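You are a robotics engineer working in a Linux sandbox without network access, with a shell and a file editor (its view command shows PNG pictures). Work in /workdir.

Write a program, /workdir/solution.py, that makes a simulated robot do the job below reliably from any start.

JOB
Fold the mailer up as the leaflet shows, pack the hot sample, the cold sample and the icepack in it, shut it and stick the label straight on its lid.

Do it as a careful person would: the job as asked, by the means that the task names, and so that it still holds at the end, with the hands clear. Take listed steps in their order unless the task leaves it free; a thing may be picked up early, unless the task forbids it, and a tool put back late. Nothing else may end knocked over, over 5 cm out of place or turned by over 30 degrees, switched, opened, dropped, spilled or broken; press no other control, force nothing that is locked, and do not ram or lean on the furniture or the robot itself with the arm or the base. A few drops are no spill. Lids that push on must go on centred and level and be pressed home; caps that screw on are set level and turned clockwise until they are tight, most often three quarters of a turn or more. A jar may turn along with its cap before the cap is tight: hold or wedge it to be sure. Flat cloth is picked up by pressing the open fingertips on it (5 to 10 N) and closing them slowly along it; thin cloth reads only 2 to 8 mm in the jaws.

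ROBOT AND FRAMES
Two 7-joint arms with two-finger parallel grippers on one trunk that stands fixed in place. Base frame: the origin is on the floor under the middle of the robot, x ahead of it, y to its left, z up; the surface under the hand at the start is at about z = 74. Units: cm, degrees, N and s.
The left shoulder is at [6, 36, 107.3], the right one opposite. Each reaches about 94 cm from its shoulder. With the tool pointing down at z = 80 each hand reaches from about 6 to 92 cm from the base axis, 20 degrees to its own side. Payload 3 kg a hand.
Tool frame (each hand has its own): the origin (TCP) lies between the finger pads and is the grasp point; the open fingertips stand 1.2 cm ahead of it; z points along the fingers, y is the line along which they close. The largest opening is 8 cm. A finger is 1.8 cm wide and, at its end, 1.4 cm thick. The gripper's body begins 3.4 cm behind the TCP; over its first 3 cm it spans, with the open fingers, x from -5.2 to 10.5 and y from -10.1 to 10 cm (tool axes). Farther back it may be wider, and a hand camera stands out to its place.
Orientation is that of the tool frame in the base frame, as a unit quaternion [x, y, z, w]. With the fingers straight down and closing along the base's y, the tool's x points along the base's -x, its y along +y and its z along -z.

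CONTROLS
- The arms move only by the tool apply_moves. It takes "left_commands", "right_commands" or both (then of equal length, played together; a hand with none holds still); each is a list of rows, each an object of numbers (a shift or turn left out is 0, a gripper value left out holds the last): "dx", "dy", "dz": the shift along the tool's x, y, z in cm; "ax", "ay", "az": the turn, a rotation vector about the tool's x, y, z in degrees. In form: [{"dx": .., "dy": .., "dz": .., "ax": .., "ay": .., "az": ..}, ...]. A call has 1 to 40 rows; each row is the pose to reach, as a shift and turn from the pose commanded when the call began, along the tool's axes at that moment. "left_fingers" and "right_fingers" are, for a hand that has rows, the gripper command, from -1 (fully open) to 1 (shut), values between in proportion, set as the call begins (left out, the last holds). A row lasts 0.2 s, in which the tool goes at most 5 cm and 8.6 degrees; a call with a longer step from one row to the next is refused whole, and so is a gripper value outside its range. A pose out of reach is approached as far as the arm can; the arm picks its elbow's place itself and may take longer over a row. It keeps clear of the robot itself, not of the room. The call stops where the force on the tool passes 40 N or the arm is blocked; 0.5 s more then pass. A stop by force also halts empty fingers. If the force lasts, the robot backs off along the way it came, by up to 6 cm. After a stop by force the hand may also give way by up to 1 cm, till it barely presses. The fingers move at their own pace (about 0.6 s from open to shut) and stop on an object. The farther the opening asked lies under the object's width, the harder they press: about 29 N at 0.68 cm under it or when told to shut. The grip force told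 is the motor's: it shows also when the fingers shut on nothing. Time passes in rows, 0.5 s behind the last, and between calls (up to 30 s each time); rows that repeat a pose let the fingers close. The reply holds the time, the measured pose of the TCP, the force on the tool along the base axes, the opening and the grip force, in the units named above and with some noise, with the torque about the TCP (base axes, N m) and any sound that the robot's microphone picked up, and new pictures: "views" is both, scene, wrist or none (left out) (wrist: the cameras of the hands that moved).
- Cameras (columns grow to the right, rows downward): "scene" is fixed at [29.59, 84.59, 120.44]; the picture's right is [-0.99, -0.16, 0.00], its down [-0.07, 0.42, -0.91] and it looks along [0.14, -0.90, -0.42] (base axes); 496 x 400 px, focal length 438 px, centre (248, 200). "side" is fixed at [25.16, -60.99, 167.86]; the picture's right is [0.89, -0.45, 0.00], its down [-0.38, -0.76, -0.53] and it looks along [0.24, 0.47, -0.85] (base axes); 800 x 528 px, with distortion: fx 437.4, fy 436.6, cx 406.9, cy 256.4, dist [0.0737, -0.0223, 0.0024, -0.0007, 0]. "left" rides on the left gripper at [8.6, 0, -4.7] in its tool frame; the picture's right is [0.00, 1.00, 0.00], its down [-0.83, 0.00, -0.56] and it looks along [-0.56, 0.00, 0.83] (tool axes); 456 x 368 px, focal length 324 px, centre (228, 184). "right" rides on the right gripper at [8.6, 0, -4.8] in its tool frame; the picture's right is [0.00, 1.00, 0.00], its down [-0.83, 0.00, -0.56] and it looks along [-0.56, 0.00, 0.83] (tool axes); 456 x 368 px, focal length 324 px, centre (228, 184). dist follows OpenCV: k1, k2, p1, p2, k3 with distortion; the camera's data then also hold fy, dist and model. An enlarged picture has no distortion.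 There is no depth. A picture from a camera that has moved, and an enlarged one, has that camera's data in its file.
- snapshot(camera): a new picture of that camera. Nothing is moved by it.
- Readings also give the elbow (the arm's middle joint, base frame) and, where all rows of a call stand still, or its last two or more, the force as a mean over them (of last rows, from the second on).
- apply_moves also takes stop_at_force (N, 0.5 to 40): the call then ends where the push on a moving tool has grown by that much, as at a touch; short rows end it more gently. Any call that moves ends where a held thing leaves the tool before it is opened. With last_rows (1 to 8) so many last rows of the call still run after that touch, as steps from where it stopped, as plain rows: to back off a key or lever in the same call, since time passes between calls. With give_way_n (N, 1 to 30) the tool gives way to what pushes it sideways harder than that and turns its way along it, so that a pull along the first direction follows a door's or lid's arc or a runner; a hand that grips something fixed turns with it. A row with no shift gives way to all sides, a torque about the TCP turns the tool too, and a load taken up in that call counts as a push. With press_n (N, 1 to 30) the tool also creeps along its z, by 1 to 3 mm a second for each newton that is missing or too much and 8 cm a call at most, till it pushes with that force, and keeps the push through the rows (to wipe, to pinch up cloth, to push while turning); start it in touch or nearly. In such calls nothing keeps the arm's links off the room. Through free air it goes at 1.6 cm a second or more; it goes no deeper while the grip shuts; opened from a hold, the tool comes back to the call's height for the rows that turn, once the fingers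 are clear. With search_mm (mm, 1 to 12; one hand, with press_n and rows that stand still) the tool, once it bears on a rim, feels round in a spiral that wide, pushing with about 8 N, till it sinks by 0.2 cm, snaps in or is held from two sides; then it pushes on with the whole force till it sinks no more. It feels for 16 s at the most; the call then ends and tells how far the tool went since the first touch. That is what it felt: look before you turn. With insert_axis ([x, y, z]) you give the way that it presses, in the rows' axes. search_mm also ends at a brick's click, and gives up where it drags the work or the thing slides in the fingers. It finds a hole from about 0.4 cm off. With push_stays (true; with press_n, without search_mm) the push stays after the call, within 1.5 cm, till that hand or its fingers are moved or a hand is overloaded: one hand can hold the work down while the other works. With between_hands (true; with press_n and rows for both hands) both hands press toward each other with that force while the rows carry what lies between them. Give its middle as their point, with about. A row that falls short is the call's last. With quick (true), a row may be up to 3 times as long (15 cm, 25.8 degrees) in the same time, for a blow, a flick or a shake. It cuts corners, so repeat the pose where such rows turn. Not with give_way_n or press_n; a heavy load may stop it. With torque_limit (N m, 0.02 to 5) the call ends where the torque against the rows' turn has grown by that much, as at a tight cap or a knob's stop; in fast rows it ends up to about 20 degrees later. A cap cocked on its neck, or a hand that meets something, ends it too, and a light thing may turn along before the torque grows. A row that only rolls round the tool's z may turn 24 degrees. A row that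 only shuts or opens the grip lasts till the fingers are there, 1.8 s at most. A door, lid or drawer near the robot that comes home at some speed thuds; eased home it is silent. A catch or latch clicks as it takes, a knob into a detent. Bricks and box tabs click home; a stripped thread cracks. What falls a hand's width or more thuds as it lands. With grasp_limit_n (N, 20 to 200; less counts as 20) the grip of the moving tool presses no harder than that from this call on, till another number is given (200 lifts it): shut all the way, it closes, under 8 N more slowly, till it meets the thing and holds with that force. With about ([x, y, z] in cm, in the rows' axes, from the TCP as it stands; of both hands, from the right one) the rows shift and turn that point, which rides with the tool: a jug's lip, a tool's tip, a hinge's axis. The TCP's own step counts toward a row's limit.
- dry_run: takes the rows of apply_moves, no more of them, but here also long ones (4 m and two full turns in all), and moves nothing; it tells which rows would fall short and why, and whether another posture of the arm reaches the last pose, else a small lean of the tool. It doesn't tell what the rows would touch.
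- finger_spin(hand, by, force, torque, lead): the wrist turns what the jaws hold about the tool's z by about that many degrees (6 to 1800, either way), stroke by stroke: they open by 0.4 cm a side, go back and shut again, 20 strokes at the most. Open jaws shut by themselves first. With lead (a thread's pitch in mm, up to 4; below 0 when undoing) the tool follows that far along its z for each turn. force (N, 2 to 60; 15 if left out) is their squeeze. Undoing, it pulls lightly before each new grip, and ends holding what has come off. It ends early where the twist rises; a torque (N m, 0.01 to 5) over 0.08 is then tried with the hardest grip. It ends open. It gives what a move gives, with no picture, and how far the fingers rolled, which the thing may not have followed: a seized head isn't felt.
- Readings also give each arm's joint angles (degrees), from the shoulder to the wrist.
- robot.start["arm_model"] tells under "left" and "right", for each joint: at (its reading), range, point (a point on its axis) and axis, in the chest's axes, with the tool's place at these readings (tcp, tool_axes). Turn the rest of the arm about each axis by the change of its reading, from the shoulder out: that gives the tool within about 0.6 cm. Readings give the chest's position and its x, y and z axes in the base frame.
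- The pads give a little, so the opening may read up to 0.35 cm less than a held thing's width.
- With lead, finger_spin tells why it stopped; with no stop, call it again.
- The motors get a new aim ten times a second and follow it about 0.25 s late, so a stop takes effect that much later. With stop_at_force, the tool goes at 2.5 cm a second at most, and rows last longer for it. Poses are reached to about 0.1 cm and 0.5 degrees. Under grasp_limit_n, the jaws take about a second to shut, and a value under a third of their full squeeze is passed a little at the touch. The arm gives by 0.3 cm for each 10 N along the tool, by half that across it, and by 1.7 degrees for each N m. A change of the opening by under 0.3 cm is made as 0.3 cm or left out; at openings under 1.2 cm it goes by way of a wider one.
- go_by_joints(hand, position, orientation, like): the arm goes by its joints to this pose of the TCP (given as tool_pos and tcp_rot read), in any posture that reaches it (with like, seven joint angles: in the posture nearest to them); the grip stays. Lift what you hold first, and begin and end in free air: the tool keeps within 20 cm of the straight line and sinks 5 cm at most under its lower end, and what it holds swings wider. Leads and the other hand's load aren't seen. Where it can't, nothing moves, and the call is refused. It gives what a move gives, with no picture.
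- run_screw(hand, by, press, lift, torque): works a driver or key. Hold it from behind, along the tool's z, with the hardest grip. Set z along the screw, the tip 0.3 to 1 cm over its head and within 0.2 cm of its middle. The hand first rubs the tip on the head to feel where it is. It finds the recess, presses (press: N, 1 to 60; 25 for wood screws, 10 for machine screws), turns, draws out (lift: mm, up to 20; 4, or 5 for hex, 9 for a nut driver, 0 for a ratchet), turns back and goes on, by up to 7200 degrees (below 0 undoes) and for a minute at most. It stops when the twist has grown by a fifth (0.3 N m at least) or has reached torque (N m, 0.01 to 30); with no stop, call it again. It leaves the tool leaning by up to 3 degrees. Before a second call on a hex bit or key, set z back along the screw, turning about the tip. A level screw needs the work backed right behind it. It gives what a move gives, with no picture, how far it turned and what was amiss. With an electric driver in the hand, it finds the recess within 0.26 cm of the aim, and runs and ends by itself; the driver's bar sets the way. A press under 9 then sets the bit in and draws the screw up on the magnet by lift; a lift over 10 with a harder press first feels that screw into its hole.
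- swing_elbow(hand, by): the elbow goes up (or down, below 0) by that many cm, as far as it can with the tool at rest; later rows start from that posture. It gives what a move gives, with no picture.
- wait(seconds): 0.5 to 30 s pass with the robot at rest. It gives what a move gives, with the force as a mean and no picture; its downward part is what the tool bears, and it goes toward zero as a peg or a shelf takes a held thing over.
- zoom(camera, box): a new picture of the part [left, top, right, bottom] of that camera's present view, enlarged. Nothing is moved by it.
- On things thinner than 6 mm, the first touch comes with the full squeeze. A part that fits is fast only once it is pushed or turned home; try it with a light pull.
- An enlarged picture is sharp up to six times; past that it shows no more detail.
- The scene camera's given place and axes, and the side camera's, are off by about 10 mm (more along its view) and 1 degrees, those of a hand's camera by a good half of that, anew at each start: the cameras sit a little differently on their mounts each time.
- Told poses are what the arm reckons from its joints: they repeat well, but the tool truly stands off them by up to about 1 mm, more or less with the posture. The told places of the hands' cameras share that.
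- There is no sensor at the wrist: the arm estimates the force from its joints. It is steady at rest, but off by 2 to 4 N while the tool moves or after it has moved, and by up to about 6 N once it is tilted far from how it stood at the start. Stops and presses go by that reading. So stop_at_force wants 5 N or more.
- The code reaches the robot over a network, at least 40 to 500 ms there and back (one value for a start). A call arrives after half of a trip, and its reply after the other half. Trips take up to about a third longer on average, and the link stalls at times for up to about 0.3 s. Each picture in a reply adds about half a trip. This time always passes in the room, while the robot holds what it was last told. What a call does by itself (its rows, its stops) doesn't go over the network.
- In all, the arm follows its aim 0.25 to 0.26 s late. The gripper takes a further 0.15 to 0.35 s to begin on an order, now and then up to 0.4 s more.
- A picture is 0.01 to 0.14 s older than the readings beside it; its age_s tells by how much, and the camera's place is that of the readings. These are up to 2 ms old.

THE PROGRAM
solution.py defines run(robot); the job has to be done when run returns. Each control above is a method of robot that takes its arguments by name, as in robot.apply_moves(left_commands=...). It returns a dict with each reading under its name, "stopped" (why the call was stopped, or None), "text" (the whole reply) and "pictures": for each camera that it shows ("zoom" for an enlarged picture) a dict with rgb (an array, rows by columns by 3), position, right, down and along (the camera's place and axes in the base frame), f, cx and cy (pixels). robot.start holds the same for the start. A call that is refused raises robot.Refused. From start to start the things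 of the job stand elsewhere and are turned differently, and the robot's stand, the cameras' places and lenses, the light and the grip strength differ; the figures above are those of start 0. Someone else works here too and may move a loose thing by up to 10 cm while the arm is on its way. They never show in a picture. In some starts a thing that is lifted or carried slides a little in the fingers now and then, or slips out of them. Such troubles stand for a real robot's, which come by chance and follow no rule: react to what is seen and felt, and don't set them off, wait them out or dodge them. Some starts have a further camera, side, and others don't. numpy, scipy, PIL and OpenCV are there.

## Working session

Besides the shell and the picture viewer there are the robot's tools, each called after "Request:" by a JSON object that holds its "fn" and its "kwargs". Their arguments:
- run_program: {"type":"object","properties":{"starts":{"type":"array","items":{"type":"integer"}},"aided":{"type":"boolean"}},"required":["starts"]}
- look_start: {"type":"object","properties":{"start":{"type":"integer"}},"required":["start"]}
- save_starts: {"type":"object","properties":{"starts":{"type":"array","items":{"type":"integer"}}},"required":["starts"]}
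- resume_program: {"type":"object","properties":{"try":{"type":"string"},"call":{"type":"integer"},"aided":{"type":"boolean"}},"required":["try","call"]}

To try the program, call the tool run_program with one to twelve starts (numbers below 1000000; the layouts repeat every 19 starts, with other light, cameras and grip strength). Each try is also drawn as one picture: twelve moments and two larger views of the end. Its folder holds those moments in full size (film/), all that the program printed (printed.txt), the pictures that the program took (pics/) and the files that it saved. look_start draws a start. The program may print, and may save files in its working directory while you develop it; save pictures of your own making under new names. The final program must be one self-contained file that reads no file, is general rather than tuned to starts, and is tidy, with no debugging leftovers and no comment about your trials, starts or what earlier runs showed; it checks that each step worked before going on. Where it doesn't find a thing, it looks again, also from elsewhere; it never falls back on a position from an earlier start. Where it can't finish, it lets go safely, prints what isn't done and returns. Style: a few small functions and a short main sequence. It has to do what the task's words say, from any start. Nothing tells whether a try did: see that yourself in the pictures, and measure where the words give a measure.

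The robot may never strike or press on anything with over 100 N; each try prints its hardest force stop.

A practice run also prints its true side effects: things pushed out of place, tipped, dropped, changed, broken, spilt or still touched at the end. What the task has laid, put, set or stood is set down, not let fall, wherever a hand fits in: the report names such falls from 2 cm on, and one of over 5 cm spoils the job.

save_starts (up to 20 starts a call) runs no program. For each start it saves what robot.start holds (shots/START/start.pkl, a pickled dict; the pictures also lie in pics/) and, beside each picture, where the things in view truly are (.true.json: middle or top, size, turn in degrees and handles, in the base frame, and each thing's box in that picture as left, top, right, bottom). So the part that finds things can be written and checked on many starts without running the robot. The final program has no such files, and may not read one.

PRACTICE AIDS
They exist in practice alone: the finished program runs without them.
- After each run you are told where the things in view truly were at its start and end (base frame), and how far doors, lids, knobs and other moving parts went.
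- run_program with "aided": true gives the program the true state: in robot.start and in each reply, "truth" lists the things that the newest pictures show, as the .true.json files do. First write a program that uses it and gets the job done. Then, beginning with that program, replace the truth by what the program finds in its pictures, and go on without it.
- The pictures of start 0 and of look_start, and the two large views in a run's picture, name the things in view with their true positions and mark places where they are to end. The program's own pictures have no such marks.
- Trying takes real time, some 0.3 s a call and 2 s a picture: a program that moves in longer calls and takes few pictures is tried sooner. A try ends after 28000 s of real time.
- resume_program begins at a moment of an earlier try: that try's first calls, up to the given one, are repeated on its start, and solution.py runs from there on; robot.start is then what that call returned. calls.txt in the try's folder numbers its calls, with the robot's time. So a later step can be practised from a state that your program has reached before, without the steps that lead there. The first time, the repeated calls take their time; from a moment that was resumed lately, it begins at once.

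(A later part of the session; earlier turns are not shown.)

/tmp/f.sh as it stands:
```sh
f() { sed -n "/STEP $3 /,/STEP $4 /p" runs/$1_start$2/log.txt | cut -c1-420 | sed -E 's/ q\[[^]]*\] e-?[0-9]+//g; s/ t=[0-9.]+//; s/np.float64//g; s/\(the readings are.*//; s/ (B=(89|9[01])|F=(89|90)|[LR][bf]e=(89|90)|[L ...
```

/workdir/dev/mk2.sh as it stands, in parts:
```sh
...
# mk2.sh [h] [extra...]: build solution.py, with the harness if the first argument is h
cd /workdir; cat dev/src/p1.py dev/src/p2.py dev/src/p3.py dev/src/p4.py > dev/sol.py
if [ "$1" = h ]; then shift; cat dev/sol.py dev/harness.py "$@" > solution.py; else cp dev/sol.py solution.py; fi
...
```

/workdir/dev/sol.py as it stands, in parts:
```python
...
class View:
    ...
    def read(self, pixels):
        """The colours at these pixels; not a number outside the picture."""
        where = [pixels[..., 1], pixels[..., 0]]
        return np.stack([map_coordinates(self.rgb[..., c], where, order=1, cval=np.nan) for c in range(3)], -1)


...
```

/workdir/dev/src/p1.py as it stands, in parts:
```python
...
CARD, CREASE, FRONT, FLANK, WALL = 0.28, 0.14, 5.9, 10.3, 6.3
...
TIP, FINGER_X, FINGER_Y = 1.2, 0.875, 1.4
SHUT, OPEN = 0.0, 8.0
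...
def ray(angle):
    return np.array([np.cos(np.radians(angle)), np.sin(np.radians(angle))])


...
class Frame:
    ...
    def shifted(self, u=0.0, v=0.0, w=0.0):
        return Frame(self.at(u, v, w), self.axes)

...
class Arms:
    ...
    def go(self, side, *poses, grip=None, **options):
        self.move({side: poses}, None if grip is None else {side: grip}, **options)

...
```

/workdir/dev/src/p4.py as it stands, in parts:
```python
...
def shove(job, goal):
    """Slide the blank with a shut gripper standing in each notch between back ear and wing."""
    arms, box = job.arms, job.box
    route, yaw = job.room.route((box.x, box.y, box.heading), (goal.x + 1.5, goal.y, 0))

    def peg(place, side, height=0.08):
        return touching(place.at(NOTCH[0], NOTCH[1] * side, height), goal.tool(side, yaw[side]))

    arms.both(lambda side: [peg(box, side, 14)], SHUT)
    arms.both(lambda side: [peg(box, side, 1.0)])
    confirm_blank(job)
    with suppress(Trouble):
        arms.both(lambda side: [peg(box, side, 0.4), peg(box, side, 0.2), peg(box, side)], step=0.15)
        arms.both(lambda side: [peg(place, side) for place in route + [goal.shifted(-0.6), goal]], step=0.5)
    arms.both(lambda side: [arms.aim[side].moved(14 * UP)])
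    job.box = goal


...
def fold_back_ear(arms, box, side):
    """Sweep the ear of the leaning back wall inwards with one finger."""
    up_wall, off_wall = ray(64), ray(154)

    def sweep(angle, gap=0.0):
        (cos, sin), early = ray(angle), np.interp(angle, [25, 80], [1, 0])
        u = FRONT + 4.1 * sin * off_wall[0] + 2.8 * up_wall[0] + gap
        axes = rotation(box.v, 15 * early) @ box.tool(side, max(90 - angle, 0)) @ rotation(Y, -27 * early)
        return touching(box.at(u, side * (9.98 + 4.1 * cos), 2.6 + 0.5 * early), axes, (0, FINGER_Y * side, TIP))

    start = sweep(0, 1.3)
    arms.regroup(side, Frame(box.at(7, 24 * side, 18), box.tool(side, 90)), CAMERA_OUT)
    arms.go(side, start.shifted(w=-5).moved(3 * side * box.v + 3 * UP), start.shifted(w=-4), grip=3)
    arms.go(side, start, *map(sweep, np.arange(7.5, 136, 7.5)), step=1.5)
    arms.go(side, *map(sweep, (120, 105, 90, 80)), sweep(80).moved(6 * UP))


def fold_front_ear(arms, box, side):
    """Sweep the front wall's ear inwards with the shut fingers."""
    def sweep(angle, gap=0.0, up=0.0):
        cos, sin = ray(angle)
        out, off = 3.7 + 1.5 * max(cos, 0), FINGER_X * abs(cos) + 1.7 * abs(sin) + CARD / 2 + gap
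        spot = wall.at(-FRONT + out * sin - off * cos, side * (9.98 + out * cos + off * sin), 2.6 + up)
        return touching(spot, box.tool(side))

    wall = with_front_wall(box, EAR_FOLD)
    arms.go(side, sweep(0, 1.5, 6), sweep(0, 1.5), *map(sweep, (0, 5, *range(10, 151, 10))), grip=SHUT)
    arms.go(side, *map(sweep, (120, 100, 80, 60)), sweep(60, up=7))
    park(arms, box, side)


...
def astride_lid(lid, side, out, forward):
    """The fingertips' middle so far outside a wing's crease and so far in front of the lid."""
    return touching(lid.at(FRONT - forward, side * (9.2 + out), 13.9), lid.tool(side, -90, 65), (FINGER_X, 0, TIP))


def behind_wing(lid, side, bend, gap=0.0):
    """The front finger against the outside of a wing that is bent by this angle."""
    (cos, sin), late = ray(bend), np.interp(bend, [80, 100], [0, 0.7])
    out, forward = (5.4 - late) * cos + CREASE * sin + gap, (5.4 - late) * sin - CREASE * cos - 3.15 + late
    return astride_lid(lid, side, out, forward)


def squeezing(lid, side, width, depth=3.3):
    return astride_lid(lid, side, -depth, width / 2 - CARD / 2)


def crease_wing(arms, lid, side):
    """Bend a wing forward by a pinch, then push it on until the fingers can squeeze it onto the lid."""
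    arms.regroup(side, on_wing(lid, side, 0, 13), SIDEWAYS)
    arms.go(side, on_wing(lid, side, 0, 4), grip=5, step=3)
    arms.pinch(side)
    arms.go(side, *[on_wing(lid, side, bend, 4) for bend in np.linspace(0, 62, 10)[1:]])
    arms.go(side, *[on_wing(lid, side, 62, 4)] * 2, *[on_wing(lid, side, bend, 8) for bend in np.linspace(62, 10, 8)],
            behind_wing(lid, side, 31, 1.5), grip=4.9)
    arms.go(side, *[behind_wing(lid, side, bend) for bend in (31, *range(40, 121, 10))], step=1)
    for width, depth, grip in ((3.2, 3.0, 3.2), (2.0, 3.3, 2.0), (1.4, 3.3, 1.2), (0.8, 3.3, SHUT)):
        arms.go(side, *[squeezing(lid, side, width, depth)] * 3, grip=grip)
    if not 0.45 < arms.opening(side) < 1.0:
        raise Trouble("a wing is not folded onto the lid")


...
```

```bash
cd /workdir; . /tmp/f.sh; for s in 16 9; do echo == $s; f 098 $s 10 11 | cut -c1-230 | sed -E 's/ ?(Riw|Liw|Rwt|Lwt|tuck)=[0-9]+//g' | tail -n +7; done; f 098 17 10 11 | cut -c1-230 | sed -E 's/ ?(Riw|Liw|Rwt|Lwt|tuck)=[0-9]+//g' | tail -8
```

```text
== 16
188 pinch:218 L* F[1, 0, 1] o0.28/31 R F[-1, 1, 0] o8.0/0 lid=-19 box[0.1 0.1 0.2] -0.2 tilt0  
189 regroup:225 L F[1, 1, 2] o0.28/32 R* F[-2, 1, -2] o8.0/0 box[0.  0.1 0.2] -0.2 tilt0  
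190 crease_wing:959 L F[1, 1, 0] o0.28/32 R* F[-2, 1, -2] o4.98/0 box[0.  0.1 0.1] -0.2 tilt0  
191 pinch:218 L F[0, 2, 1] o0.28/32 R* F[-1, 1, -2] o0.28/32 lid=-19 box[0.  0.1 0.2] -0.2 tilt0  
192 crease_wing:961 L F[3, 2, 0] o0.28/32 R* F[-1, -2, -2] o0.28/32 lid=-19 Rwing=62 box[0.  0.1 0.2] -0.2 tilt0  
193 crease_wing:962 L F[1, 2, 0] o0.28/32 R* F[-2, 0, -2] o4.88/0 Rwing=29 box[0.  0.1 0.2] -0.2 tilt0  
194 crease_wing:964 L F[2, 3, 0] o0.28/32 R* F[-2, -1, -1] o4.9/0 lid=-17 Rwing=118 box[0.1 0.2 0.2] 0.8 tilt0  
195 crease_wing:966 L F[0, 3, 0] o0.28/32 R* F[-3, 1, -2] o3.22/1 lid=-18 Rwing=135 box[0.1 0.2 0.1] 0.8 tilt0  
196 crease_wing:966 L F[0, 3, 0] o0.28/32 R* F[-1, -1, -1] o2.04/2 lid=-18 Rwing=151 box[0.1 0.2 0.2] 0.8 tilt0  
197 crease_wing:966 L F[0, 1, 0] o0.28/32 R* F[-1, 0, -2] o1.08/1 lid=-17 Rwing=167 box[0.1 0.1 0.1] 0.8 tilt0  
198 crease_wing:966 L F[0, 3, 0] o0.28/32 R* F[-1, -2, -2] o0.66/16 lid=-19 Rwing=172 box[0.  0.1 0.2] -0.2 tilt0  
199 let_go:682 L* F[2, 1, 2] o2.48/0 R F[-3, 1, -1] o0.62/15 lid=-20 Rwing=172 box[0.  0.4 0.2] -1.2 tilt0  
200 regroup:225 L* F[0, 1, 0] o2.48/0 R F[-3, 0, -3] o0.62/15 lid=-20 Rwing=172 box[0.1 0.5 0.2] -1.2 tilt0  
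201 crease_wing:959 L* F[0, 1, -1] o4.98/0 R F[-3, 1, -3] o0.62/15 lid=-20 Rwing=172 box[0.1 0.5 0.2] -1.2 tilt0  
202 pinch:218 L* F[2, 1, 0] o0.28/32 R F[-4, 1, -3] o0.62/15 lid=-20 Rwing=172 box[0.  0.4 0.2] -1.2 tilt0  
203 crease_wing:961 L* F[2, 3, 0] o0.28/32 R F[-4, -1, -1] o0.64/16 Lwing=62 lid=-20 Rwing=172 box[-0.1  0.3  0.2] -0.2 tilt0  
204 crease_wing:962 L* F[0, 3, 1] o4.86/0 R F[-3, 2, -3] o0.62/14 Lwing=29 lid=-20 Rwing=172 box[0.1 0.4 0.2] -1.2 tilt0  
205 crease_wing:964 L* F[4, 25, 4] o4.88/0 R F[-3, -21, -3] o0.6/14 Lwing=97 lid=-20 Rwing=172 box[ 0.7 -0.3  0.1] -5.2 tilt0  
206 crease_wing:966 L* F[3, 28, 0] o3.22/1 R F[-3, -24, 0] o0.68/16 Lwing=99 lid=-20 Rwing=172 box[ 0.5 -1.1  0.1] -3.2 tilt0  
207 crease_wing:966 L* F[1, 29, -1] o2.06/2 R F[-3, -25, 0] o0.68/17 Lwing=99 lid=-20 Rwing=172 box[ 0.5 -1.4  0.1] -2.2 tilt0  
208 crease_wing:966 L* F[2, 30, -3] o1.2/2 R F[-3, -25, 1] o0.7/17 Lwing=99 lid=-20 Rwing=172 box[ 0.5 -1.5  0.2] -2.2 tilt0  
209 crease_wing:966 L* F[2, 28, -2] o0.0/24 R F[-3, -25, 1] o0.72/18 Lwing=104 lid=-20 Rwing=172 box[ 0.4 -1.7  0.2] -1.2 tilt0  
FAILED crease the wings Trouble('a wing is not folded onto the lid') 
STEP 11 crease the wings call=209 box[ 0.4 -1.7  0.2] -1.2 tilt0 Lwing=104 lid=-20 Rwing=172 hot[ 0.6 -7.1  1.2]/-1/0 col[ 0.6 -2.1  1.2]/-1/0 ice[0.3 3.4 1.2]/-0/0 ((23.5), (46.0), (0.0))
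== 9
189 pinch:218 L* F[1, 0, 1] o0.28/44 R F[0, 0, -1] o8.0/0 lid=-18 box[-0.1  0.1  0.2] 0.7 tilt0  
190 regroup:225 L F[1, 0, 2] o0.28/44 R* F[0, 1, -1] o8.0/0 box[-0.1 -0.   0.2] -0.3 tilt0  
191 crease_wing:959 L F[1, -2, 1] o0.28/44 R* F[0, 0, -1] o5.0/0 box[-0.1 -0.   0.2] -0.3 tilt0  
192 pinch:218 L F[1, -1, 2] o0.28/44 R* F[-1, 1, 0] o0.24/44 lid=-19 box[-0.1 -0.   0.2] -0.3 tilt0  
193 crease_wing:961 L F[1, -1, 1] o0.28/44 R* F[-1, -2, 1] o0.26/44 lid=-19 Rwing=62 box[-0.1 -0.   0.2] -0.3 tilt0  
194 crease_wing:962 L F[1, 0, 2] o0.28/44 R* F[-2, 1, -2] o4.92/0 Rwing=29 box[-0.1 -0.   0.2] -0.3 tilt0  
195 crease_wing:964 L F[0, 1, 1] o0.28/44 R* F[-1, -1, -1] o4.92/1 lid=-17 Rwing=120 box[-0.1  0.1  0.2] 0.7 tilt0  
196 crease_wing:966 L F[0, 2, 1] o0.28/44 R* F[-1, -2, -2] o2.98/1 lid=-18 Rwing=137 box[-0.1  0.1  0.2] 0.7 tilt0  
197 crease_wing:966 L F[0, 1, 1] o0.28/44 R* F[-2, 0, -2] o2.02/1 lid=-19 Rwing=152 box[0.  0.1 0.2] 0.7 tilt0  
198 crease_wing:966 L F[0, 1, 1] o0.28/44 R* F[-2, 1, -1] o1.04/2 lid=-18 Rwing=167 box[-0.1  0.1  0.1] 0.7 tilt0  
199 crease_wing:966 L F[1, 1, 1] o0.28/45 R* F[-3, 0, -1] o0.64/24 lid=-20 Rwing=172 box[-0.1  0.1  0.2] -0.3 tilt0  
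200 let_go:682 L* F[1, -1, 0] o2.48/0 R F[-3, 2, -2] o0.62/24 lid=-20 Rwing=172 box[0.  0.3 0.2] -1.3 tilt0  
201 regroup:225 L* F[2, 0, 3] o2.48/0 R F[-2, 1, -2] o0.6/23 lid=-20 Rwing=172 box[0.1 0.3 0.2] -1.3 tilt0  
202 crease_wing:959 L* F[2, -1, 2] o4.98/0 R F[-2, 1, -2] o0.6/23 lid=-20 Rwing=172 box[0.1 0.4 0.2] -1.3 tilt0  
203 pinch:218 L* F[4, 0, 3] o0.26/44 R F[-3, 1, -2] o0.62/24 lid=-20 Rwing=172 box[-0.1  0.3  0.2] -0.3 tilt0  
204 crease_wing:961 L* F[2, -1, -1] o0.26/44 R F[-1, 0, -2] o0.62/24 Lwing=62 lid=-20 Rwing=172 box[-0.2  0.2  0.2] -0.3 tilt0  
205 crease_wing:962 L* F[2, 0, 3] o4.92/0 R F[-1, 1, -3] o0.6/23 Lwing=29 lid=-20 Rwing=172 box[0.1 0.4 0.2] -1.3 tilt0  
206 crease_wing:964 L* F[3, 27, 10] o5.0/4 R F[-2, -22, -1] o0.56/44 Lwing=36 lid=-18 Rwing=172 box[ 0.4 -0.6  0.3] -3.3 tilt2  
207 crease_wing:966 L* F[6, 36, 8] o3.42/10 R F[-4, -31, -1] o0.56/43 Lwing=31 lid=-20 Rwing=172 box[ 0.2 -1.1  0.2] -3.3 tilt1  
208 crease_wing:966 L* F[5, 4, 3] o2.04/1 R F[-2, -3, -1] o0.56/45 Lwing=39 lid=-20 Rwing=172 box[ 0.3 -1.4  0.2] -2.3 tilt0  !!['stopped in row 2 (left hand): the force on the tool passed its limit at 40 N 
209 crease_wing:966 L* F[6, 36, 6] o2.14/7 R* F[-5, -35, 2] o0.58/44 Lwing=39 lid=-20 Rwing=172 box[ 0.2 -1.3  0.2] -1.3 tilt0  
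210 crease_wing:966 L* F[4, 37, 10] o2.04/40 R F[-3, -35, 0] o0.58/44 Lwing=39 lid=-19 Rwing=172 box[ 0.2 -1.2  0.3] -1.3 tilt2  
211 crease_wing:966 L* F[4, 36, 13] o2.04/40 R F[-3, -35, 0] o0.56/44 Lwing=39 lid=-16 Rwing=172 box[ 0.1 -1.1  0.5] -2.3 tilt4  
FAILED crease the wings Trouble('a wing is not folded onto the lid') 
STEP 11 crease the wings call=211 box[ 0.1 -1.1  0.5] -2.3 tilt4 Lwing=39 lid=-16 Rwing=172 hot[ 0.3 -6.5  1.5]/180/4 col[ 0.  -1.5  1.5]/178/4 ice[0.4 3.9 1.5]/-2/4 ((23.5), (46.1), (0.0))
210 crease_wing:966 L* F[6, 35, 8] o3.48/10 R F[-5, -34, 2] o0.57/43 Lwing=31 lid=-21 Rwing=172 box[ 0.3 -1.   0.2] -3.9 tilt0  
211 crease_wing:966 L* F[4, 3, 1] o1.98/0 R F[-3, -4, 4] o0.57/43 Lwing=28 lid=-21 Rwing=172 box[ 0.3 -1.3  0.1] -2.9 tilt0  !!['stopped in row 3 (left hand): the force on the tool passed its limit at 
212 crease_wing:966 L* F[8, 35, 6] o2.1/6 R* F[-7, -35, 4] o0.57/43 Lwing=32 lid=-21 Rwing=172 box[ 0.3 -1.3  0.1] -2.9 tilt0  
213 crease_wing:966 L* F[7, 36, 6] o1.45/10 R F[-5, -36, 4] o0.57/43 Lwing=29 lid=-21 Rwing=172 box[ 0.3 -1.3  0.2] -2.9 tilt0  
214 crease_wing:966 L* F[2, 3, 3] o2.4/0 R F[-1, -3, 3] o0.57/43 Lwing=28 lid=-19 Rwing=172 box[ 0.7 -1.2  0.2] -3.9 tilt0  !!['stopped in row 2 (left hand): the force on the tool passed its limit at 4
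215 crease_wing:966 L* F[4, 3, 3] o0.6/43 R* F[-4, -2, 2] o0.57/43 Lwing=17 lid=-17 Rwing=172 box[ 0.8 -1.3  0.2] -2.9 tilt0  !!['stopped in row 2 (left hand): the force on the tool passed its limit at
FAILED crease the wings Trouble('stopped in row 2 (left hand): the force on the tool passed its limit at 44 N 
STEP 11 crease the wings call=215 box[ 0.8 -1.3  0.2] -2.9 tilt0 Lwing=17 lid=-17 Rwing=172 hot[ 0.7 -6.9  1.2]/-3/0 col[ 1.  -1.8  1.2]/-3/0 ice[1.  3.8 1.2]/-3/0 ((28.5), (46.0), (-1.1))
```

```bash
cd /workdir; . /tmp/f.sh; (f 098 4 8 9 | sed -n 2,22p; f 098 6 9 10 | sed -n 2,20p) | cut -c1-170 | sed -E 's/ ?(Riw|Liw|Rwt|Lwt|tuck|lid)=-?[0-9]+//g; s/ R F\[[^]]*\] o[0-9.]+\/[0-9]+//; s/box\[.*//'; grep -h "passed its limit" runs/098_start4/log.txt | cut -c1-60; f 098 1 0 1 | tail -5 | cut -c1-300
```

```text
  165 pack:886 L F[-2, 0, -2] o4.62/0 R* F[2, 0, 0] o7.98/0 
166 search:554 L* F[0, 2, -1] o8.01/0 
   find cold sample [  50.38   39.85 -106.  ] 0.87 err[-0.12  0.05 -0.  ]
  168 pack:894 L* F[0, 0, -2] o6.19/0 
   find cold sample [  50.42   40.07 -106.  ] 0.82 err[-0.08  0.27 -0.  ]
  170 pack:898 L* F[0, -1, 0] o6.19/0 
  171 pack:899 L* F[-4, 0, 23] o6.23/0 
  172 pack:900 L* F[-1, 1, 1] o4.51/0 
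  173 pack:900 L* F[-2, 2, 0] o0.0/19 R* F[1, 2, -1] o7.98/0 
MISSED pack the cold sample the fingers did not get hold of the cold sample
  174 withdraw:241 L* F[-1, 2, -2] o1.5/0 
  175 withdraw:241 L F[0, 0, -1] o1.5/0 R* F[2, 0, -1] o7.98/0 
  176 pack:886 L F[-1, 0, -1] o1.5/0 R* F[3, 1, 0] o7.98/0 
177 search:554 L* F[-2, 2, -1] o8.01/0 
   find cold sample [  45.48   41.86 -110.  ] 0.82 err[-0.12 -0.04  1.  ]
  179 pack:894 L* F[-1, 0, -1] o6.19/0 
   find cold sample [  45.48   42.07 -111.  ] 0.8 err[-0.12  0.17 -0.  ]
  181 pack:898 L* F[-2, 2, -1] o6.19/0 
  182 pack:899 L* F[1, 1, 1] o6.19/0 
  183 pack:900 L* F[0, 1, 1] o3.92/24 
  184 pack:904 L* F[-1, 1, -1] o3.92/23 
  167 pack:886 L F[0, -1, 0] o4.61/0 R* F[0, -2, 0] o7.96/0 
168 search:554 L* F[-2, 1, 1] o7.99/0 
   find icepack [ 41.75  36.91 103.  ] 0.76 err[ 0.05 -0.19  1.  ]
  170 pack:894 L* F[0, 1, 2] o6.19/0 
   find icepack [ 41.7   37.09 102.  ] 0.89 err[-0.   -0.01  0.  ]
  172 pack:898 L* F[-1, 0, 2] o6.19/0 
  173 pack:899 L* F[0, -1, 4] o6.19/0 
  174 pack:900 L* F[1, 0, 0] o0.0/28 
MISSED pack the icepack the fingers did not get hold of the icepack
  175 withdraw:241 L* F[0, 1, 1] o1.51/0 
  176 withdraw:241 L F[0, 2, 0] o1.51/0 R* F[1, -1, -2] o7.96/0 
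  177 pack:886 L F[0, 2, 0] o1.51/0 R* F[0, -1, 0] o7.96/0 
178 search:554 L* F[-2, -1, 2] o7.96/0 
   find icepack [ 48.88  39.14 111.  ] 0.76 err[-0.02 -0.16 -1.  ]
  180 pack:894 L* F[1, 0, 1] o6.16/0 
   find icepack [ 48.88  39.27 111.  ] 0.9 err[-0.02 -0.03 -1.  ]
  182 pack:898 L* F[-1, 0, 2] o6.16/0 
  183 pack:899 L* F[0, 0, 2] o6.16/0 
  184 pack:900 L* F[0, 0, 2] o4.36/37 
  15 t=23.4 shove:576 square_up:591 L* F[-2, 2, -1] o0.35/0 
  16 t=24.7 shove:576 square_up:591 L* F[0, 1, 1] o0.0/0 q[3
  26 t=45.2 shove:576 square_up:591 L* F[-1, 1, 0] o0.0/0 q[
  28 t=58.0 shove:576 square_up:591 L* F[-1, 1, -2] o0.0/0 q
  172 t=376.4 pack:900 L* F[-1, 1, 1] o4.51/0 q[-61, 34, 47,
  29 raise_walls:638 L F[0, 1, 2] o0.27/21 R* F[2, -4, -1] o0.0/16 B=106 F=10 lid=2 box[ 3.1  0.2 -0. ] 0.3 tilt108  
  30 raise_walls:639 L* F[7, -4, 9] o0.3/21 R F[2, -2, 0] o0.0/15 B=138 F=6 Low=-3 box[ 3.2  0.1 -1.8] -0.7 tilt139  !!['left hand out of reach, approached as far as the arm can: row 13 (row 13: the arm is stretched; short by 0.5 cm and 2.0 degrees)']
  31 raise_walls:639 L* F[6, -1, 10] o0.3/21 R* F[2, -1, -1] o0.0/16 B=138 F=5 Low=-3 lid=2 box[ 3.   0.3 -1.8] 0.3 tilt140  !!['left hand out of reach, approached as far as the arm can: row 1 (row 1: the arm is stretched; short by 1.0 cm and 2.0 degrees)']
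FAILED fold up the front and back walls Trouble('out of reach, approached as far as the arm can: row 1 (row 1: the arm is stretched; short by 1.0 cm and 2.0 degrees)') 
STEP 1 fold up the front and back walls call=31 box[ 3.   0.3 -1.8] 0.3 tilt140 B=138 F=5 Low=-3 lid=2 ((33.5), (42.4), (-5.6))
```

```bash
cd /workdir; python3 - <<'E'
p='dev/src/p4.py'; s=open(p).read()
def rep(a,b):
    global s
    assert s.count(a)==1,(s.count(a),a)
    s=s.replace(a,b)
rep("np.arange(7.5, 136, 7.5)), step=1.5)\n    arms.go(side, *map(sweep, (120, 105, 90, 80))","np.linspace(7.5, 146, 19)), step=1.5)\n    arms.go(side, *map(sweep, (135, 120, 105, 90, 80))")
rep("(0, 5, *range(10, 151, 10))), grip=SHUT)\n    arms.go(side, *map(sweep, (120, 100, 80, 60))","(0, *range(5, 166, 10))), grip=SHUT)\n    arms.go(side, *map(sweep, (140, 120, 100, 80, 60))")
rep("goal.shifted(-0.6), goal]], step=0.5)","goal.shifted(-0.6), goal]], step=0.33)")
a=s.index("def behind_wing("); b=s.index("def squeezing")
s=s[:a]+'''def behind_wing(lid, side, bend, gap=0.0):
    """With the fingers 3.8 apart, the front one's outer edge against a wing that is bent by this angle."""
    out, forward = 4.2 * ray(bend) + CARD / 2 * ray(bend - 90)
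    return astride_lid(lid, side, out + gap, forward - 3.8 / 2 - FINGER_Y)


'''+s[b:]
rep('''            behind_wing(lid, side, 31, 1.5), grip=4.9)
    arms.go(side, *[behind_wing(lid, side, bend) for bend in (31, *range(40, 121, 10))], step=1)
''','''            behind_wing(lid, side, 20, 2.4), grip=3.8)
    arms.go(side, *[behind_wing(lid, side, bend) for bend in range(20, 91, 10)], behind_wing(lid, side, 90, -3), step=1)
''')
rep("((3.2, 3.0, 3.2), (2.0, 3.3, 2.0), (1.4, 3.3, 1.2), (0.8, 3.3, SHUT))","((2.4, 3.3, 2.8), (1.8, 3.3, 2.0), (1.4, 3.3, 1.2), (0.8, 3.3, SHUT))")
open(p,'w').write(s)
p='dev/src/p1.py'; s=open(p).read()
rep('r"short by 0\\.\\d+ cm and [0-5]\\."','r"short by [01]\\.\\d+ cm and [0-5]\\."')
open(p,'w').write(s)
E
sed -i 's/    for width, depth, grip in ((2.4, 3.3, 2.8), (1.8, 3.3, 2.0), (1.4, 3.3, 1.2), (0.8, 3.3, SHUT)):/    for width, grip in ((2.4, 2.8), (1.8, 2.0), (1.4, 1.2), (0.8, SHUT)):/; s/arms.go(side, \*\[squeezing(lid, side, width, depth)\] \* 3, grip=grip)/arms.go(side, *[squeezing(lid, side, width)] * 3, grip=grip)/' dev/src/p4.py; dev/mk2.sh h; grep -n "STEP 10" runs/098_start{9,16}/log.txt | cut -c1-70
```

```text
runs/098_start9/log.txt:164:STEP 10 pack the icepack call=180 t=326.1 
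runs/098_start16/log.txt:163:STEP 10 pack the icepack call=179 t=322.0
```

Request:
{"fn": "resume_program", "kwargs": {"try": "098_start9", "call": 180, "aided": true}}

```text
start 9: the program ran to its end; ended at 486 s after 94 calls; force stops 0; side effects: none; picture: runs/099_start9/film.png
truly, at the start (base frame, cm): mailer middle [40.4, 1.6, 74.1], turned -109.0 degrees; hot sample middle [52.0, 47.3, 75.2], turned -161.0 degrees; mailer inside top [40.7, 1.4, 74.3], turned -109.0 degrees; cold sample middle [54.8, 40.3, 75.2], turned -158.0 degrees; icepack middle [57.5, 33.3, 75.2], turned -155.0 degrees; label middle [48.4, -36.0, 81.5], turned -92.0 degrees; sample tray middle [54.8, 40.3, 74.4], turned -158.0 degrees; sample box leaflet middle [80.8, -0.2, 87.3], turned -89.0 degrees; mailer left inner wall middle [47.2, 20.8, 74.1], turned to 0.0 degrees (shut 90.0, open 0.0); mailer tuck flap middle [65.3, -7.3, 74.1], turned to -0.0 degrees (shut 90.0, open 0.0); mailer left wall top middle [46.0, 17.6, 74.1], turned to 0.0 degrees (shut 90.0, open 0.0); mailer lid middle [57.3, -4.4, 74.1], turned to -0.0 degrees (shut 90.0, open 0.0); mailer right lid wing middle [53.5, -15.3, 74.1], turned to 0.0 degrees (shut 90.0, open 0.0); mailer left outer wall middle [44.9, 14.3, 74.1], turned to -0.0 degrees (shut 90.0, open 0.0); mailer left front ear middle [36.2, 16.4, 74.1], turned to -0.0 degrees (shut 90.0, open 0.0); mailer left lid wing middle [61.2, 6.4, 74.1], turned to 0.0 degrees (shut 90.0, open 0.0)
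truly, at the end (base frame, cm): label middle [47.3, -1.7, 80.5], turned -91.0 degrees; mailer left wall top middle [46.9, 10.5, 80.5], turned to 89.9 degrees (shut 90.0, open 0.0); mailer right wall top middle [46.9, -9.6, 80.5], turned to 85.4 degrees (shut 90.0, open 0.0); mailer left outer wall middle [46.9, 10.8, 77.3], turned to 89.6 degrees (shut 90.0, open 0.0); mailer left lid wing middle [47.0, 9.2, 77.9], turned to 101.3 degrees (shut 90.0, open 0.0); mailer left inner wall middle [46.9, 10.1, 77.4], turned to 89.4 degrees (shut 90.0, open 0.0); mailer right outer wall middle [46.9, -9.9, 77.3], turned to 89.6 degrees (shut 90.0, open 0.0); mailer right lid wing middle [46.9, -8.2, 77.9], turned to 103.1 degrees (shut 90.0, open 0.0); mailer right inner wall middle [46.9, -9.2, 77.4], turned to 93.9 degrees (shut 90.0, open 0.0); label feeder middle [51.7, -36.1, 77.7], turned -92.0 degrees; mailer lid middle [46.9, 0.4, 80.2], turned to 91.4 degrees (shut 90.0, open 0.0); mailer front wall middle [40.9, 0.4, 77.3], turned to 89.3 degrees (shut 90.0, open 0.0); mailer tuck flap middle [41.2, 0.4, 77.2], turned to 88.2 degrees (shut 90.0, open 0.0); mailer back wall middle [52.7, 0.4, 77.3], turned to 90.9 degrees (shut 90.0, open 0.0); sample tray middle [54.8, 40.3, 74.4], turned -158.0 degrees
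truly, parts that move: mailer left inner wall turns from 90 (shut) to 0 (open) degrees: 0 at the start, 0 to 105.7 on the way, 89.4 at the end; mailer tuck flap turns from 90 (shut) to 0 (open) degrees: -0 at the start, -0 to 118.8 on the way, 88.2 at the end; mailer left wall top turns from 90 (shut) to 0 (open) degrees: 0 at the start, 0 to 99.4 on the way, 89.9 at the end; mailer lid turns from 90 (shut) to 0 (open) degrees: -0 at the start, -40.4 to 91.5 on the way, 91.4 at the end; mailer right lid wing turns from 90 (shut) to 0 (open) degrees: 0 at the start, -0.4 to 172 on the way, 103.1 at the end; mailer left outer wall turns from 90 (shut) to 0 (open) degrees: -0 at the start, -3.4 to 90.4 on the way, 89.6 at the end; mailer left front ear turns from 90 (shut) to 0 (open) degrees: -0 at the start, -0 to 151.1 on the way, 89.5 at the end; mailer left lid wing turns from 90 (shut) to 0 (open) degrees: 0 at the start, -0.3 to 172 on the way, 101.3 at the end
```

```bash
cd /workdir; . /tmp/f.sh; sed -n '2,/STEP 12/p' runs/099_start9/log.txt | sed -E 's/ q\[[^]]*\] e-?[0-9]+//g; s/ t=[0-9.]+//; s/ ?(Riw|Liw|Rwt|Lwt|B|F|[LR][bf]e|[LR]ow)=[0-9]+//g; s/^ *([0-9]+) ([a-z_]+:[0-9]+) [a-z_]+:[0-9]+/\1 \2/' | cut -c1-170 | sed -n '10,52p'; f 099 9 12 15 | grep -E "LAB|STEP|find|fit" | sed -E 's/ ?(Riw|Liw|Rwt|Lwt|Lwing|Rwing|lid|tuck)=[0-9]+//g; s/ L F\[[^]]*\] o[0-9.]+\/[0-9]+//' | cut -c1-150
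```

```text
12 crease_wing:960 L F[0, 0, 1] o0.28/44 R* F[-1, -2, 2] o0.26/44 Rwing=62 box[-0.2 -0.   0.1] -0.4 tilt0  
13 crease_wing:961 L F[0, -1, 0] o0.28/44 R* F[-1, 1, 0] o3.76/0 Rwing=29 box[-0.2 -0.   0.2] -0.4 tilt0  
14 crease_wing:963 L F[1, 0, 0] o0.28/44 R* F[-2, 0, -2] o3.76/0 lid=-22 Rwing=132 tuck=60 box[0.  0.1 0.2] 0.6 tilt0  
15 crease_wing:965 L F[0, 1, 0] o0.28/44 R* F[0, -2, -2] o2.78/1 lid=-20 Rwing=142 tuck=60 box[0.  0.1 0.2] 0.6 tilt0  
16 crease_wing:965 L F[1, 0, 0] o0.28/44 R* F[-1, 0, -2] o2.0/1 lid=-19 Rwing=152 tuck=60 box[0.  0.1 0.2] 0.6 tilt0  
17 crease_wing:965 L F[1, 1, -1] o0.28/44 R* F[-1, 0, -2] o1.2/2 lid=-19 Rwing=164 tuck=60 box[-0.1  0.1  0.2] 0.6 tilt0  
18 crease_wing:965 L F[1, 1, -1] o0.28/44 R* F[-1, 0, -2] o0.64/20 lid=-20 Rwing=172 tuck=60 box[-0.1  0.1  0.2] -0.4 tilt0  
19 let_go:682 L* F[1, -1, 1] o2.48/0 R F[-1, 2, -2] o0.62/20 lid=-20 Rwing=172 tuck=60 box[0.  0.2 0.2] -0.4 tilt0  
20 regroup:225 L* F[2, 0, 3] o2.48/0 R F[0, 1, -2] o0.62/20 lid=-20 Rwing=172 tuck=60 box[0.1 0.3 0.2] -1.4 tilt0  
21 crease_wing:958 L* F[2, 1, 4] o4.98/0 R F[-1, 1, -2] o0.62/20 lid=-20 Rwing=172 tuck=60 box[0.1 0.3 0.2] -1.4 tilt0  
22 pinch:218 L* F[3, 0, 3] o0.26/44 R F[-2, 0, -2] o0.64/20 lid=-20 Rwing=172 tuck=60 box[-0.1  0.3  0.2] -0.4 tilt0  
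23 crease_wing:960 L* F[2, 0, 1] o0.26/44 R F[-1, 0, -2] o0.64/20 Lwing=62 lid=-20 Rwing=172 tuck=60 box[-0.1  0.2  0.2] -0.4 tilt0  
24 crease_wing:961 L* F[2, -1, 3] o3.76/0 R F[-1, 0, -3] o0.62/19 Lwing=28 lid=-20 Rwing=172 tuck=60 box[0.1 0.4 0.2] -1.4 tilt0  
25 crease_wing:963 L* F[2, 1, 4] o3.76/0 R F[0, 0, -3] o0.62/20 Lwing=137 lid=-20 Rwing=172 tuck=60 box[0.1 0.3 0.2] -1.4 tilt0  
26 crease_wing:965 L* F[2, 1, 2] o2.8/2 R F[-1, 0, -3] o0.62/20 Lwing=145 lid=-20 Rwing=172 tuck=60 box[0.1 0.4 0.2] -1.4 tilt0  
27 crease_wing:965 L* F[2, 0, 1] o1.84/2 R F[-2, 0, -3] o0.62/20 Lwing=156 lid=-20 Rwing=172 tuck=60 box[0.  0.3 0.2] -0.4 tilt0  
28 crease_wing:965 L* F[4, 1, 3] o1.22/2 R F[-3, 0, -3] o0.64/20 Lwing=165 lid=-20 Rwing=172 tuck=60 box[-0.1  0.3  0.2] -0.4 tilt0  
29 crease_wing:965 L* F[1, 0, 4] o0.68/25 R F[0, 0, -3] o0.64/20 Lwing=172 lid=-20 Rwing=172 tuck=60 box[-0.1  0.3  0.2] -0.4 tilt0  
STEP 11 crease the wings call=29 box[-0.1  0.3  0.2] -0.4 tilt0 Lwing=172 lid=-20 Rwing=172 tuck=60 hot[ 0.3 -5.2  1.2]/-178/0 col[-0.1 -0.1  1.2]/181/0 ice[-0.   5.2  1.
32 bring_lid_forward:984 L* F[1, 2, 3] o0.68/24 R* F[-2, 0, -2] o0.62/20 Lwing=172 lid=6 Rwing=172 tuck=60 box[-0.1  0.3  0.2] 0.6 tilt0  
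33 bring_lid_forward:985 L* F[2, -1, 4] o3.58/0 R* F[-1, 1, -2] o3.62/0 Lwing=102 Rwing=104 box[-1.1  0.2  0.1] -1.4 tilt0  
34 tuck_in:1013 L* F[3, 0, 2] o6.48/0 R* F[-1, 2, -2] o6.52/0 Lwing=102 lid=2 Rwing=104 tuck=60 box[-1.1  0.2  0.1] -1.4 tilt0  
35 tuck_in:1014 L* F[2, 1, 3] o6.48/0 R* F[0, 2, 1] o6.54/0 Lwing=102 lid=31 Rwing=103 tuck=78 box[-1.1  0.2  0.1] -1.4 tilt0  
36 tuck_in:1016 L* F[2, 0, 4] o5.98/0 R* F[-3, 1, 1] o6.08/1 Lwing=102 lid=32 Rwing=103 tuck=92 box[-0.9  0.2  0.1] -1.4 tilt0  
37 tuck_in:1016 L* F[3, 0, 5] o5.4/0 R* F[-2, 1, 0] o5.38/1 Lwing=102 lid=34 Rwing=103 tuck=101 box[-0.5  0.2  0.1] 0.6 tilt0  
38 tuck_in:1016 L* F[3, 0, 5] o4.64/3 R* F[0, 2, 0] o4.78/1 Lwing=101 lid=35 Rwing=103 tuck=113 box[-0.2  0.2  0.1] 0.6 tilt0  
39 tuck_in:1016 L* F[2, 0, 9] o4.28/7 R* F[0, 2, 2] o4.36/13 Lwing=101 lid=36 Rwing=103 tuck=115 box[0.1 0.2 0.1] 0.6 tilt0  
40 tuck_in:1017 L* F[3, 0, 6] o4.22/1 R* F[-2, -1, 3] o3.86/27 Lwing=101 lid=64 Rwing=103 tuck=115 box[0.4 0.2 0.1] -0.4 tilt0  !!['stopped in row 6 (left hand): the held
41 tuck_in:1017 L* F[2, -2, 6] o4.16/2 R* F[0, 0, 1] o4.2/2 Lwing=101 Rwing=103 tuck=111 box[0.5 0.3 0.1] 0.6 tilt0  !!['stopped in row 1 (right hand): the held thing lef
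42 tuck_in:1017 L* F[1, 0, 6] o4.16/4 R* F[0, 1, -1] o4.16/0 Lwing=101 lid=68 Rwing=103 tuck=109 box[0.6 0.2 0.1] 0.6 tilt0  
43 tuck_in:1018 L* F[3, 0, 4] o5.46/0 R* F[0, 2, -2] o5.46/0 Lwing=101 lid=73 Rwing=103 tuck=102 box[0.3 0.3 0.1] 0.6 tilt0  
44 tuck_in:1019 L* F[2, -1, 4] o6.96/0 R* F[-1, 1, -2] o6.96/0 Lwing=101 lid=74 Rwing=103 tuck=102 box[0.2 0.3 0.1] 0.6 tilt0  
45 tuck_in:1020 L* F[3, -1, 4] o6.96/0 R* F[-1, 2, 0] o6.96/0 Lwing=101 Rwing=103 tuck=89 box[0.2 0.3 0.1] 0.6 tilt0  
46 tuck_in:1021 L* F[1, -1, 1] o6.96/0 R* F[0, 0, -2] o6.96/0 Lwing=101 lid=91 Rwing=103 box[0.2 0.3 0.1] 0.6 tilt0  
47 regroup:225 L F[1, -1, 1] o6.96/0 R* F[0, 0, -2] o6.96/0 Lwing=101 lid=91 tuck=89 box[0.2 0.3 0.1] 0.6 tilt0  
48 regroup:225 L* F[0, 0, 0] o6.96/0 R F[0, -1, -1] o6.96/0 Lwing=101 lid=91 Rwing=103 tuck=89 box[0.2 0.3 0.1] 0.6 tilt0  
   fit [46.31  0.24 -0.34] 1.0 err[ 0.01 -0.06 -0.34]
STEP 12 shut the lid call=50 box[-0.   0.1  0.1] 0.3 tilt0 Lwing=101 lid=91 Rwing=103 tuck=89 col[-0.4 -0.3  1.1]/-180/0 ice[-0.6  5.2  1.1]/2/0 (np.float64(23.5), np.flo
STEP 12 shut the lid call=50 box[-0.   0.1  0.1] 0.3 tilt0 col[-0.4 -0.3  1.1]/-180/0 ice[-0.6  5.2  1.1]/2/0 ((23.5), (46.3), (0.2))
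53 search:554 R* F[1, 0, -1] o7.96/0  LAB[48.4, -36.0, 81.5]/-92.0/0 
   find label [ 48.24 -35.96 177.  ] 0.89 err[-0.16  0.04 -1.  ]
  55 peel_label:1067 R* F[-1, -1, 2] o4.36/0  LAB[48.4, -36.0, 81.5]/-92.0/0 
   find label [ 48.41 -36.03  -3.  ] 0.87 err[ 0.01 -0.03 -1.  ]
  57 peel_label:1072 R* F[0, 0, 1] o4.36/0  LAB[48.4, -36.0, 81.5]/-92.0/0 
  58 peel_label:1073 R* F[-3, 0, 0] o4.38/0  LAB[48.4, -36.0, 82.1]/-92.0/0 
  59 peel_label:1075 R* F[0, -1, 0] o2.76/0  LAB[48.5, -36.0, 82.4]/-92.0/0 
  60 peel_label:1075 R* F[0, 0, 0] o1.26/0  LAB[48.7, -36.0, 82.6]/-92.0/0 
  61 peel_label:1075 R* F[1, 2, 2] o0.02/44  LAB[48.9, -36.1, 82.8]/-92.0/5 
  62 peel_label:1076 R* F[0, 1, -1] o0.02/44  LAB[49.9, -36.2, 85.7]/-93.0/55 
  63 peel_label:1077 R* F[-1, 0, 0] o0.02/44  LAB[51.6, -36.2, 89.4]/-93.0/54 
  65 peel_label:1080 R* F[0, 0, -1] o0.02/45  LAB[52.6, -36.9, 95.1]/-123.0/71 
STEP 13 peel off the label call=65  ((23.5), (46.3), (0.2))
  68 stick_label:1093 R* F[0, 0, -1] o0.02/45  LAB[51.8, -13.1, 93.4]/-130.0/90 
   fit [46.31  0.24 -0.31] 1.0 err[ 0.01 -0.06 -0.31]
  70 stick_label:1102 R* F[-2, 0, 1] o0.02/44  LAB[48.3, -1.9, 85.5]/-90.0/52 
  71 stick_label:1104 R* F[0, 1, 0] o0.02/44  LAB[46.8, -1.9, 81.9]/-90.0/3 
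  72 stick_label:1105 R* F[0, 0, 0] o4.16/0  LAB[46.6, -1.8, 81.3]/-90.0/4 
  73 stick_label:1106 R* F[-2, -3, 8] o4.18/2  LAB[47.2, -1.8, 81.0]/-90.0/2 
  74 stick_label:1108 R* F[3, -1, 7] o5.52/2  LAB[47.2, -1.7, 80.5]/-90.0/2 
  75 stick_label:1108 R* F[2, 0, 6] o6.84/1  LAB[47.3, -1.7, 80.5]/-90.0/2 
  76 stick_label:1108 R* F[2, 0, 6] o8.0/0  LAB[47.3, -1.7, 80.5]/-91.0/2 
  77 stick_label:1109 R* F[0, 0, -1] o8.0/0  LAB[47.3, -1.7, 80.5]/-91.0/2 
STEP 14 stick the label on call=77  lab[ 1.  -1.9  6.5]/-91/2 ((23.5), (46.3), (0.2))
80 regroup:225 R* F[-1, 0, -1] o8.0/0  LAB[47.3, -1.7, 80.5]/-91.0/2 
  81 press_label:1121 R* F[1, 1, 0] o0.0/29  LAB[47.3, -1.7, 80.5]/-91.0/2 
  82 press_label:1122 R* F[0, 1, -1] o0.0/30  LAB[47.3, -1.7, 80.5]/-91.0/2 
  83 press_label:1121 R* F[0, -1, 0] o0.0/29  LAB[47.3, -1.7, 80.5]/-91.0/2 
  84 press_label:1122 R* F[1, 0, -1] o0.0/29  LAB[47.3, -1.7, 80.5]/-91.0/2 
  85 press_label:1121 R* F[0, 0, 0] o0.0/30  LAB[47.3, -1.7, 80.5]/-91.0/2 
  86 press_label:1122 R* F[0, -1, -2] o0.0/29  LAB[47.3, -1.7, 80.5]/-91.0/2 
  87 press_label:1123 R* F[0, 1, -1] o8.0/0  LAB[47.3, -1.7, 80.5]/-91.0/2 
   fit [46.92  0.39 -0.68] 0.82 err[ 0.62  0.09 -0.68]
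   find label [47.43 -1.77 -1.68] 0.89 err[ 0.13 -0.07 -0.68]
STEP 15 press the label on call=92  lab[ 0.4 -2.1  6.5]/-90/2 ((23.5), (46.9), (0.4))
```

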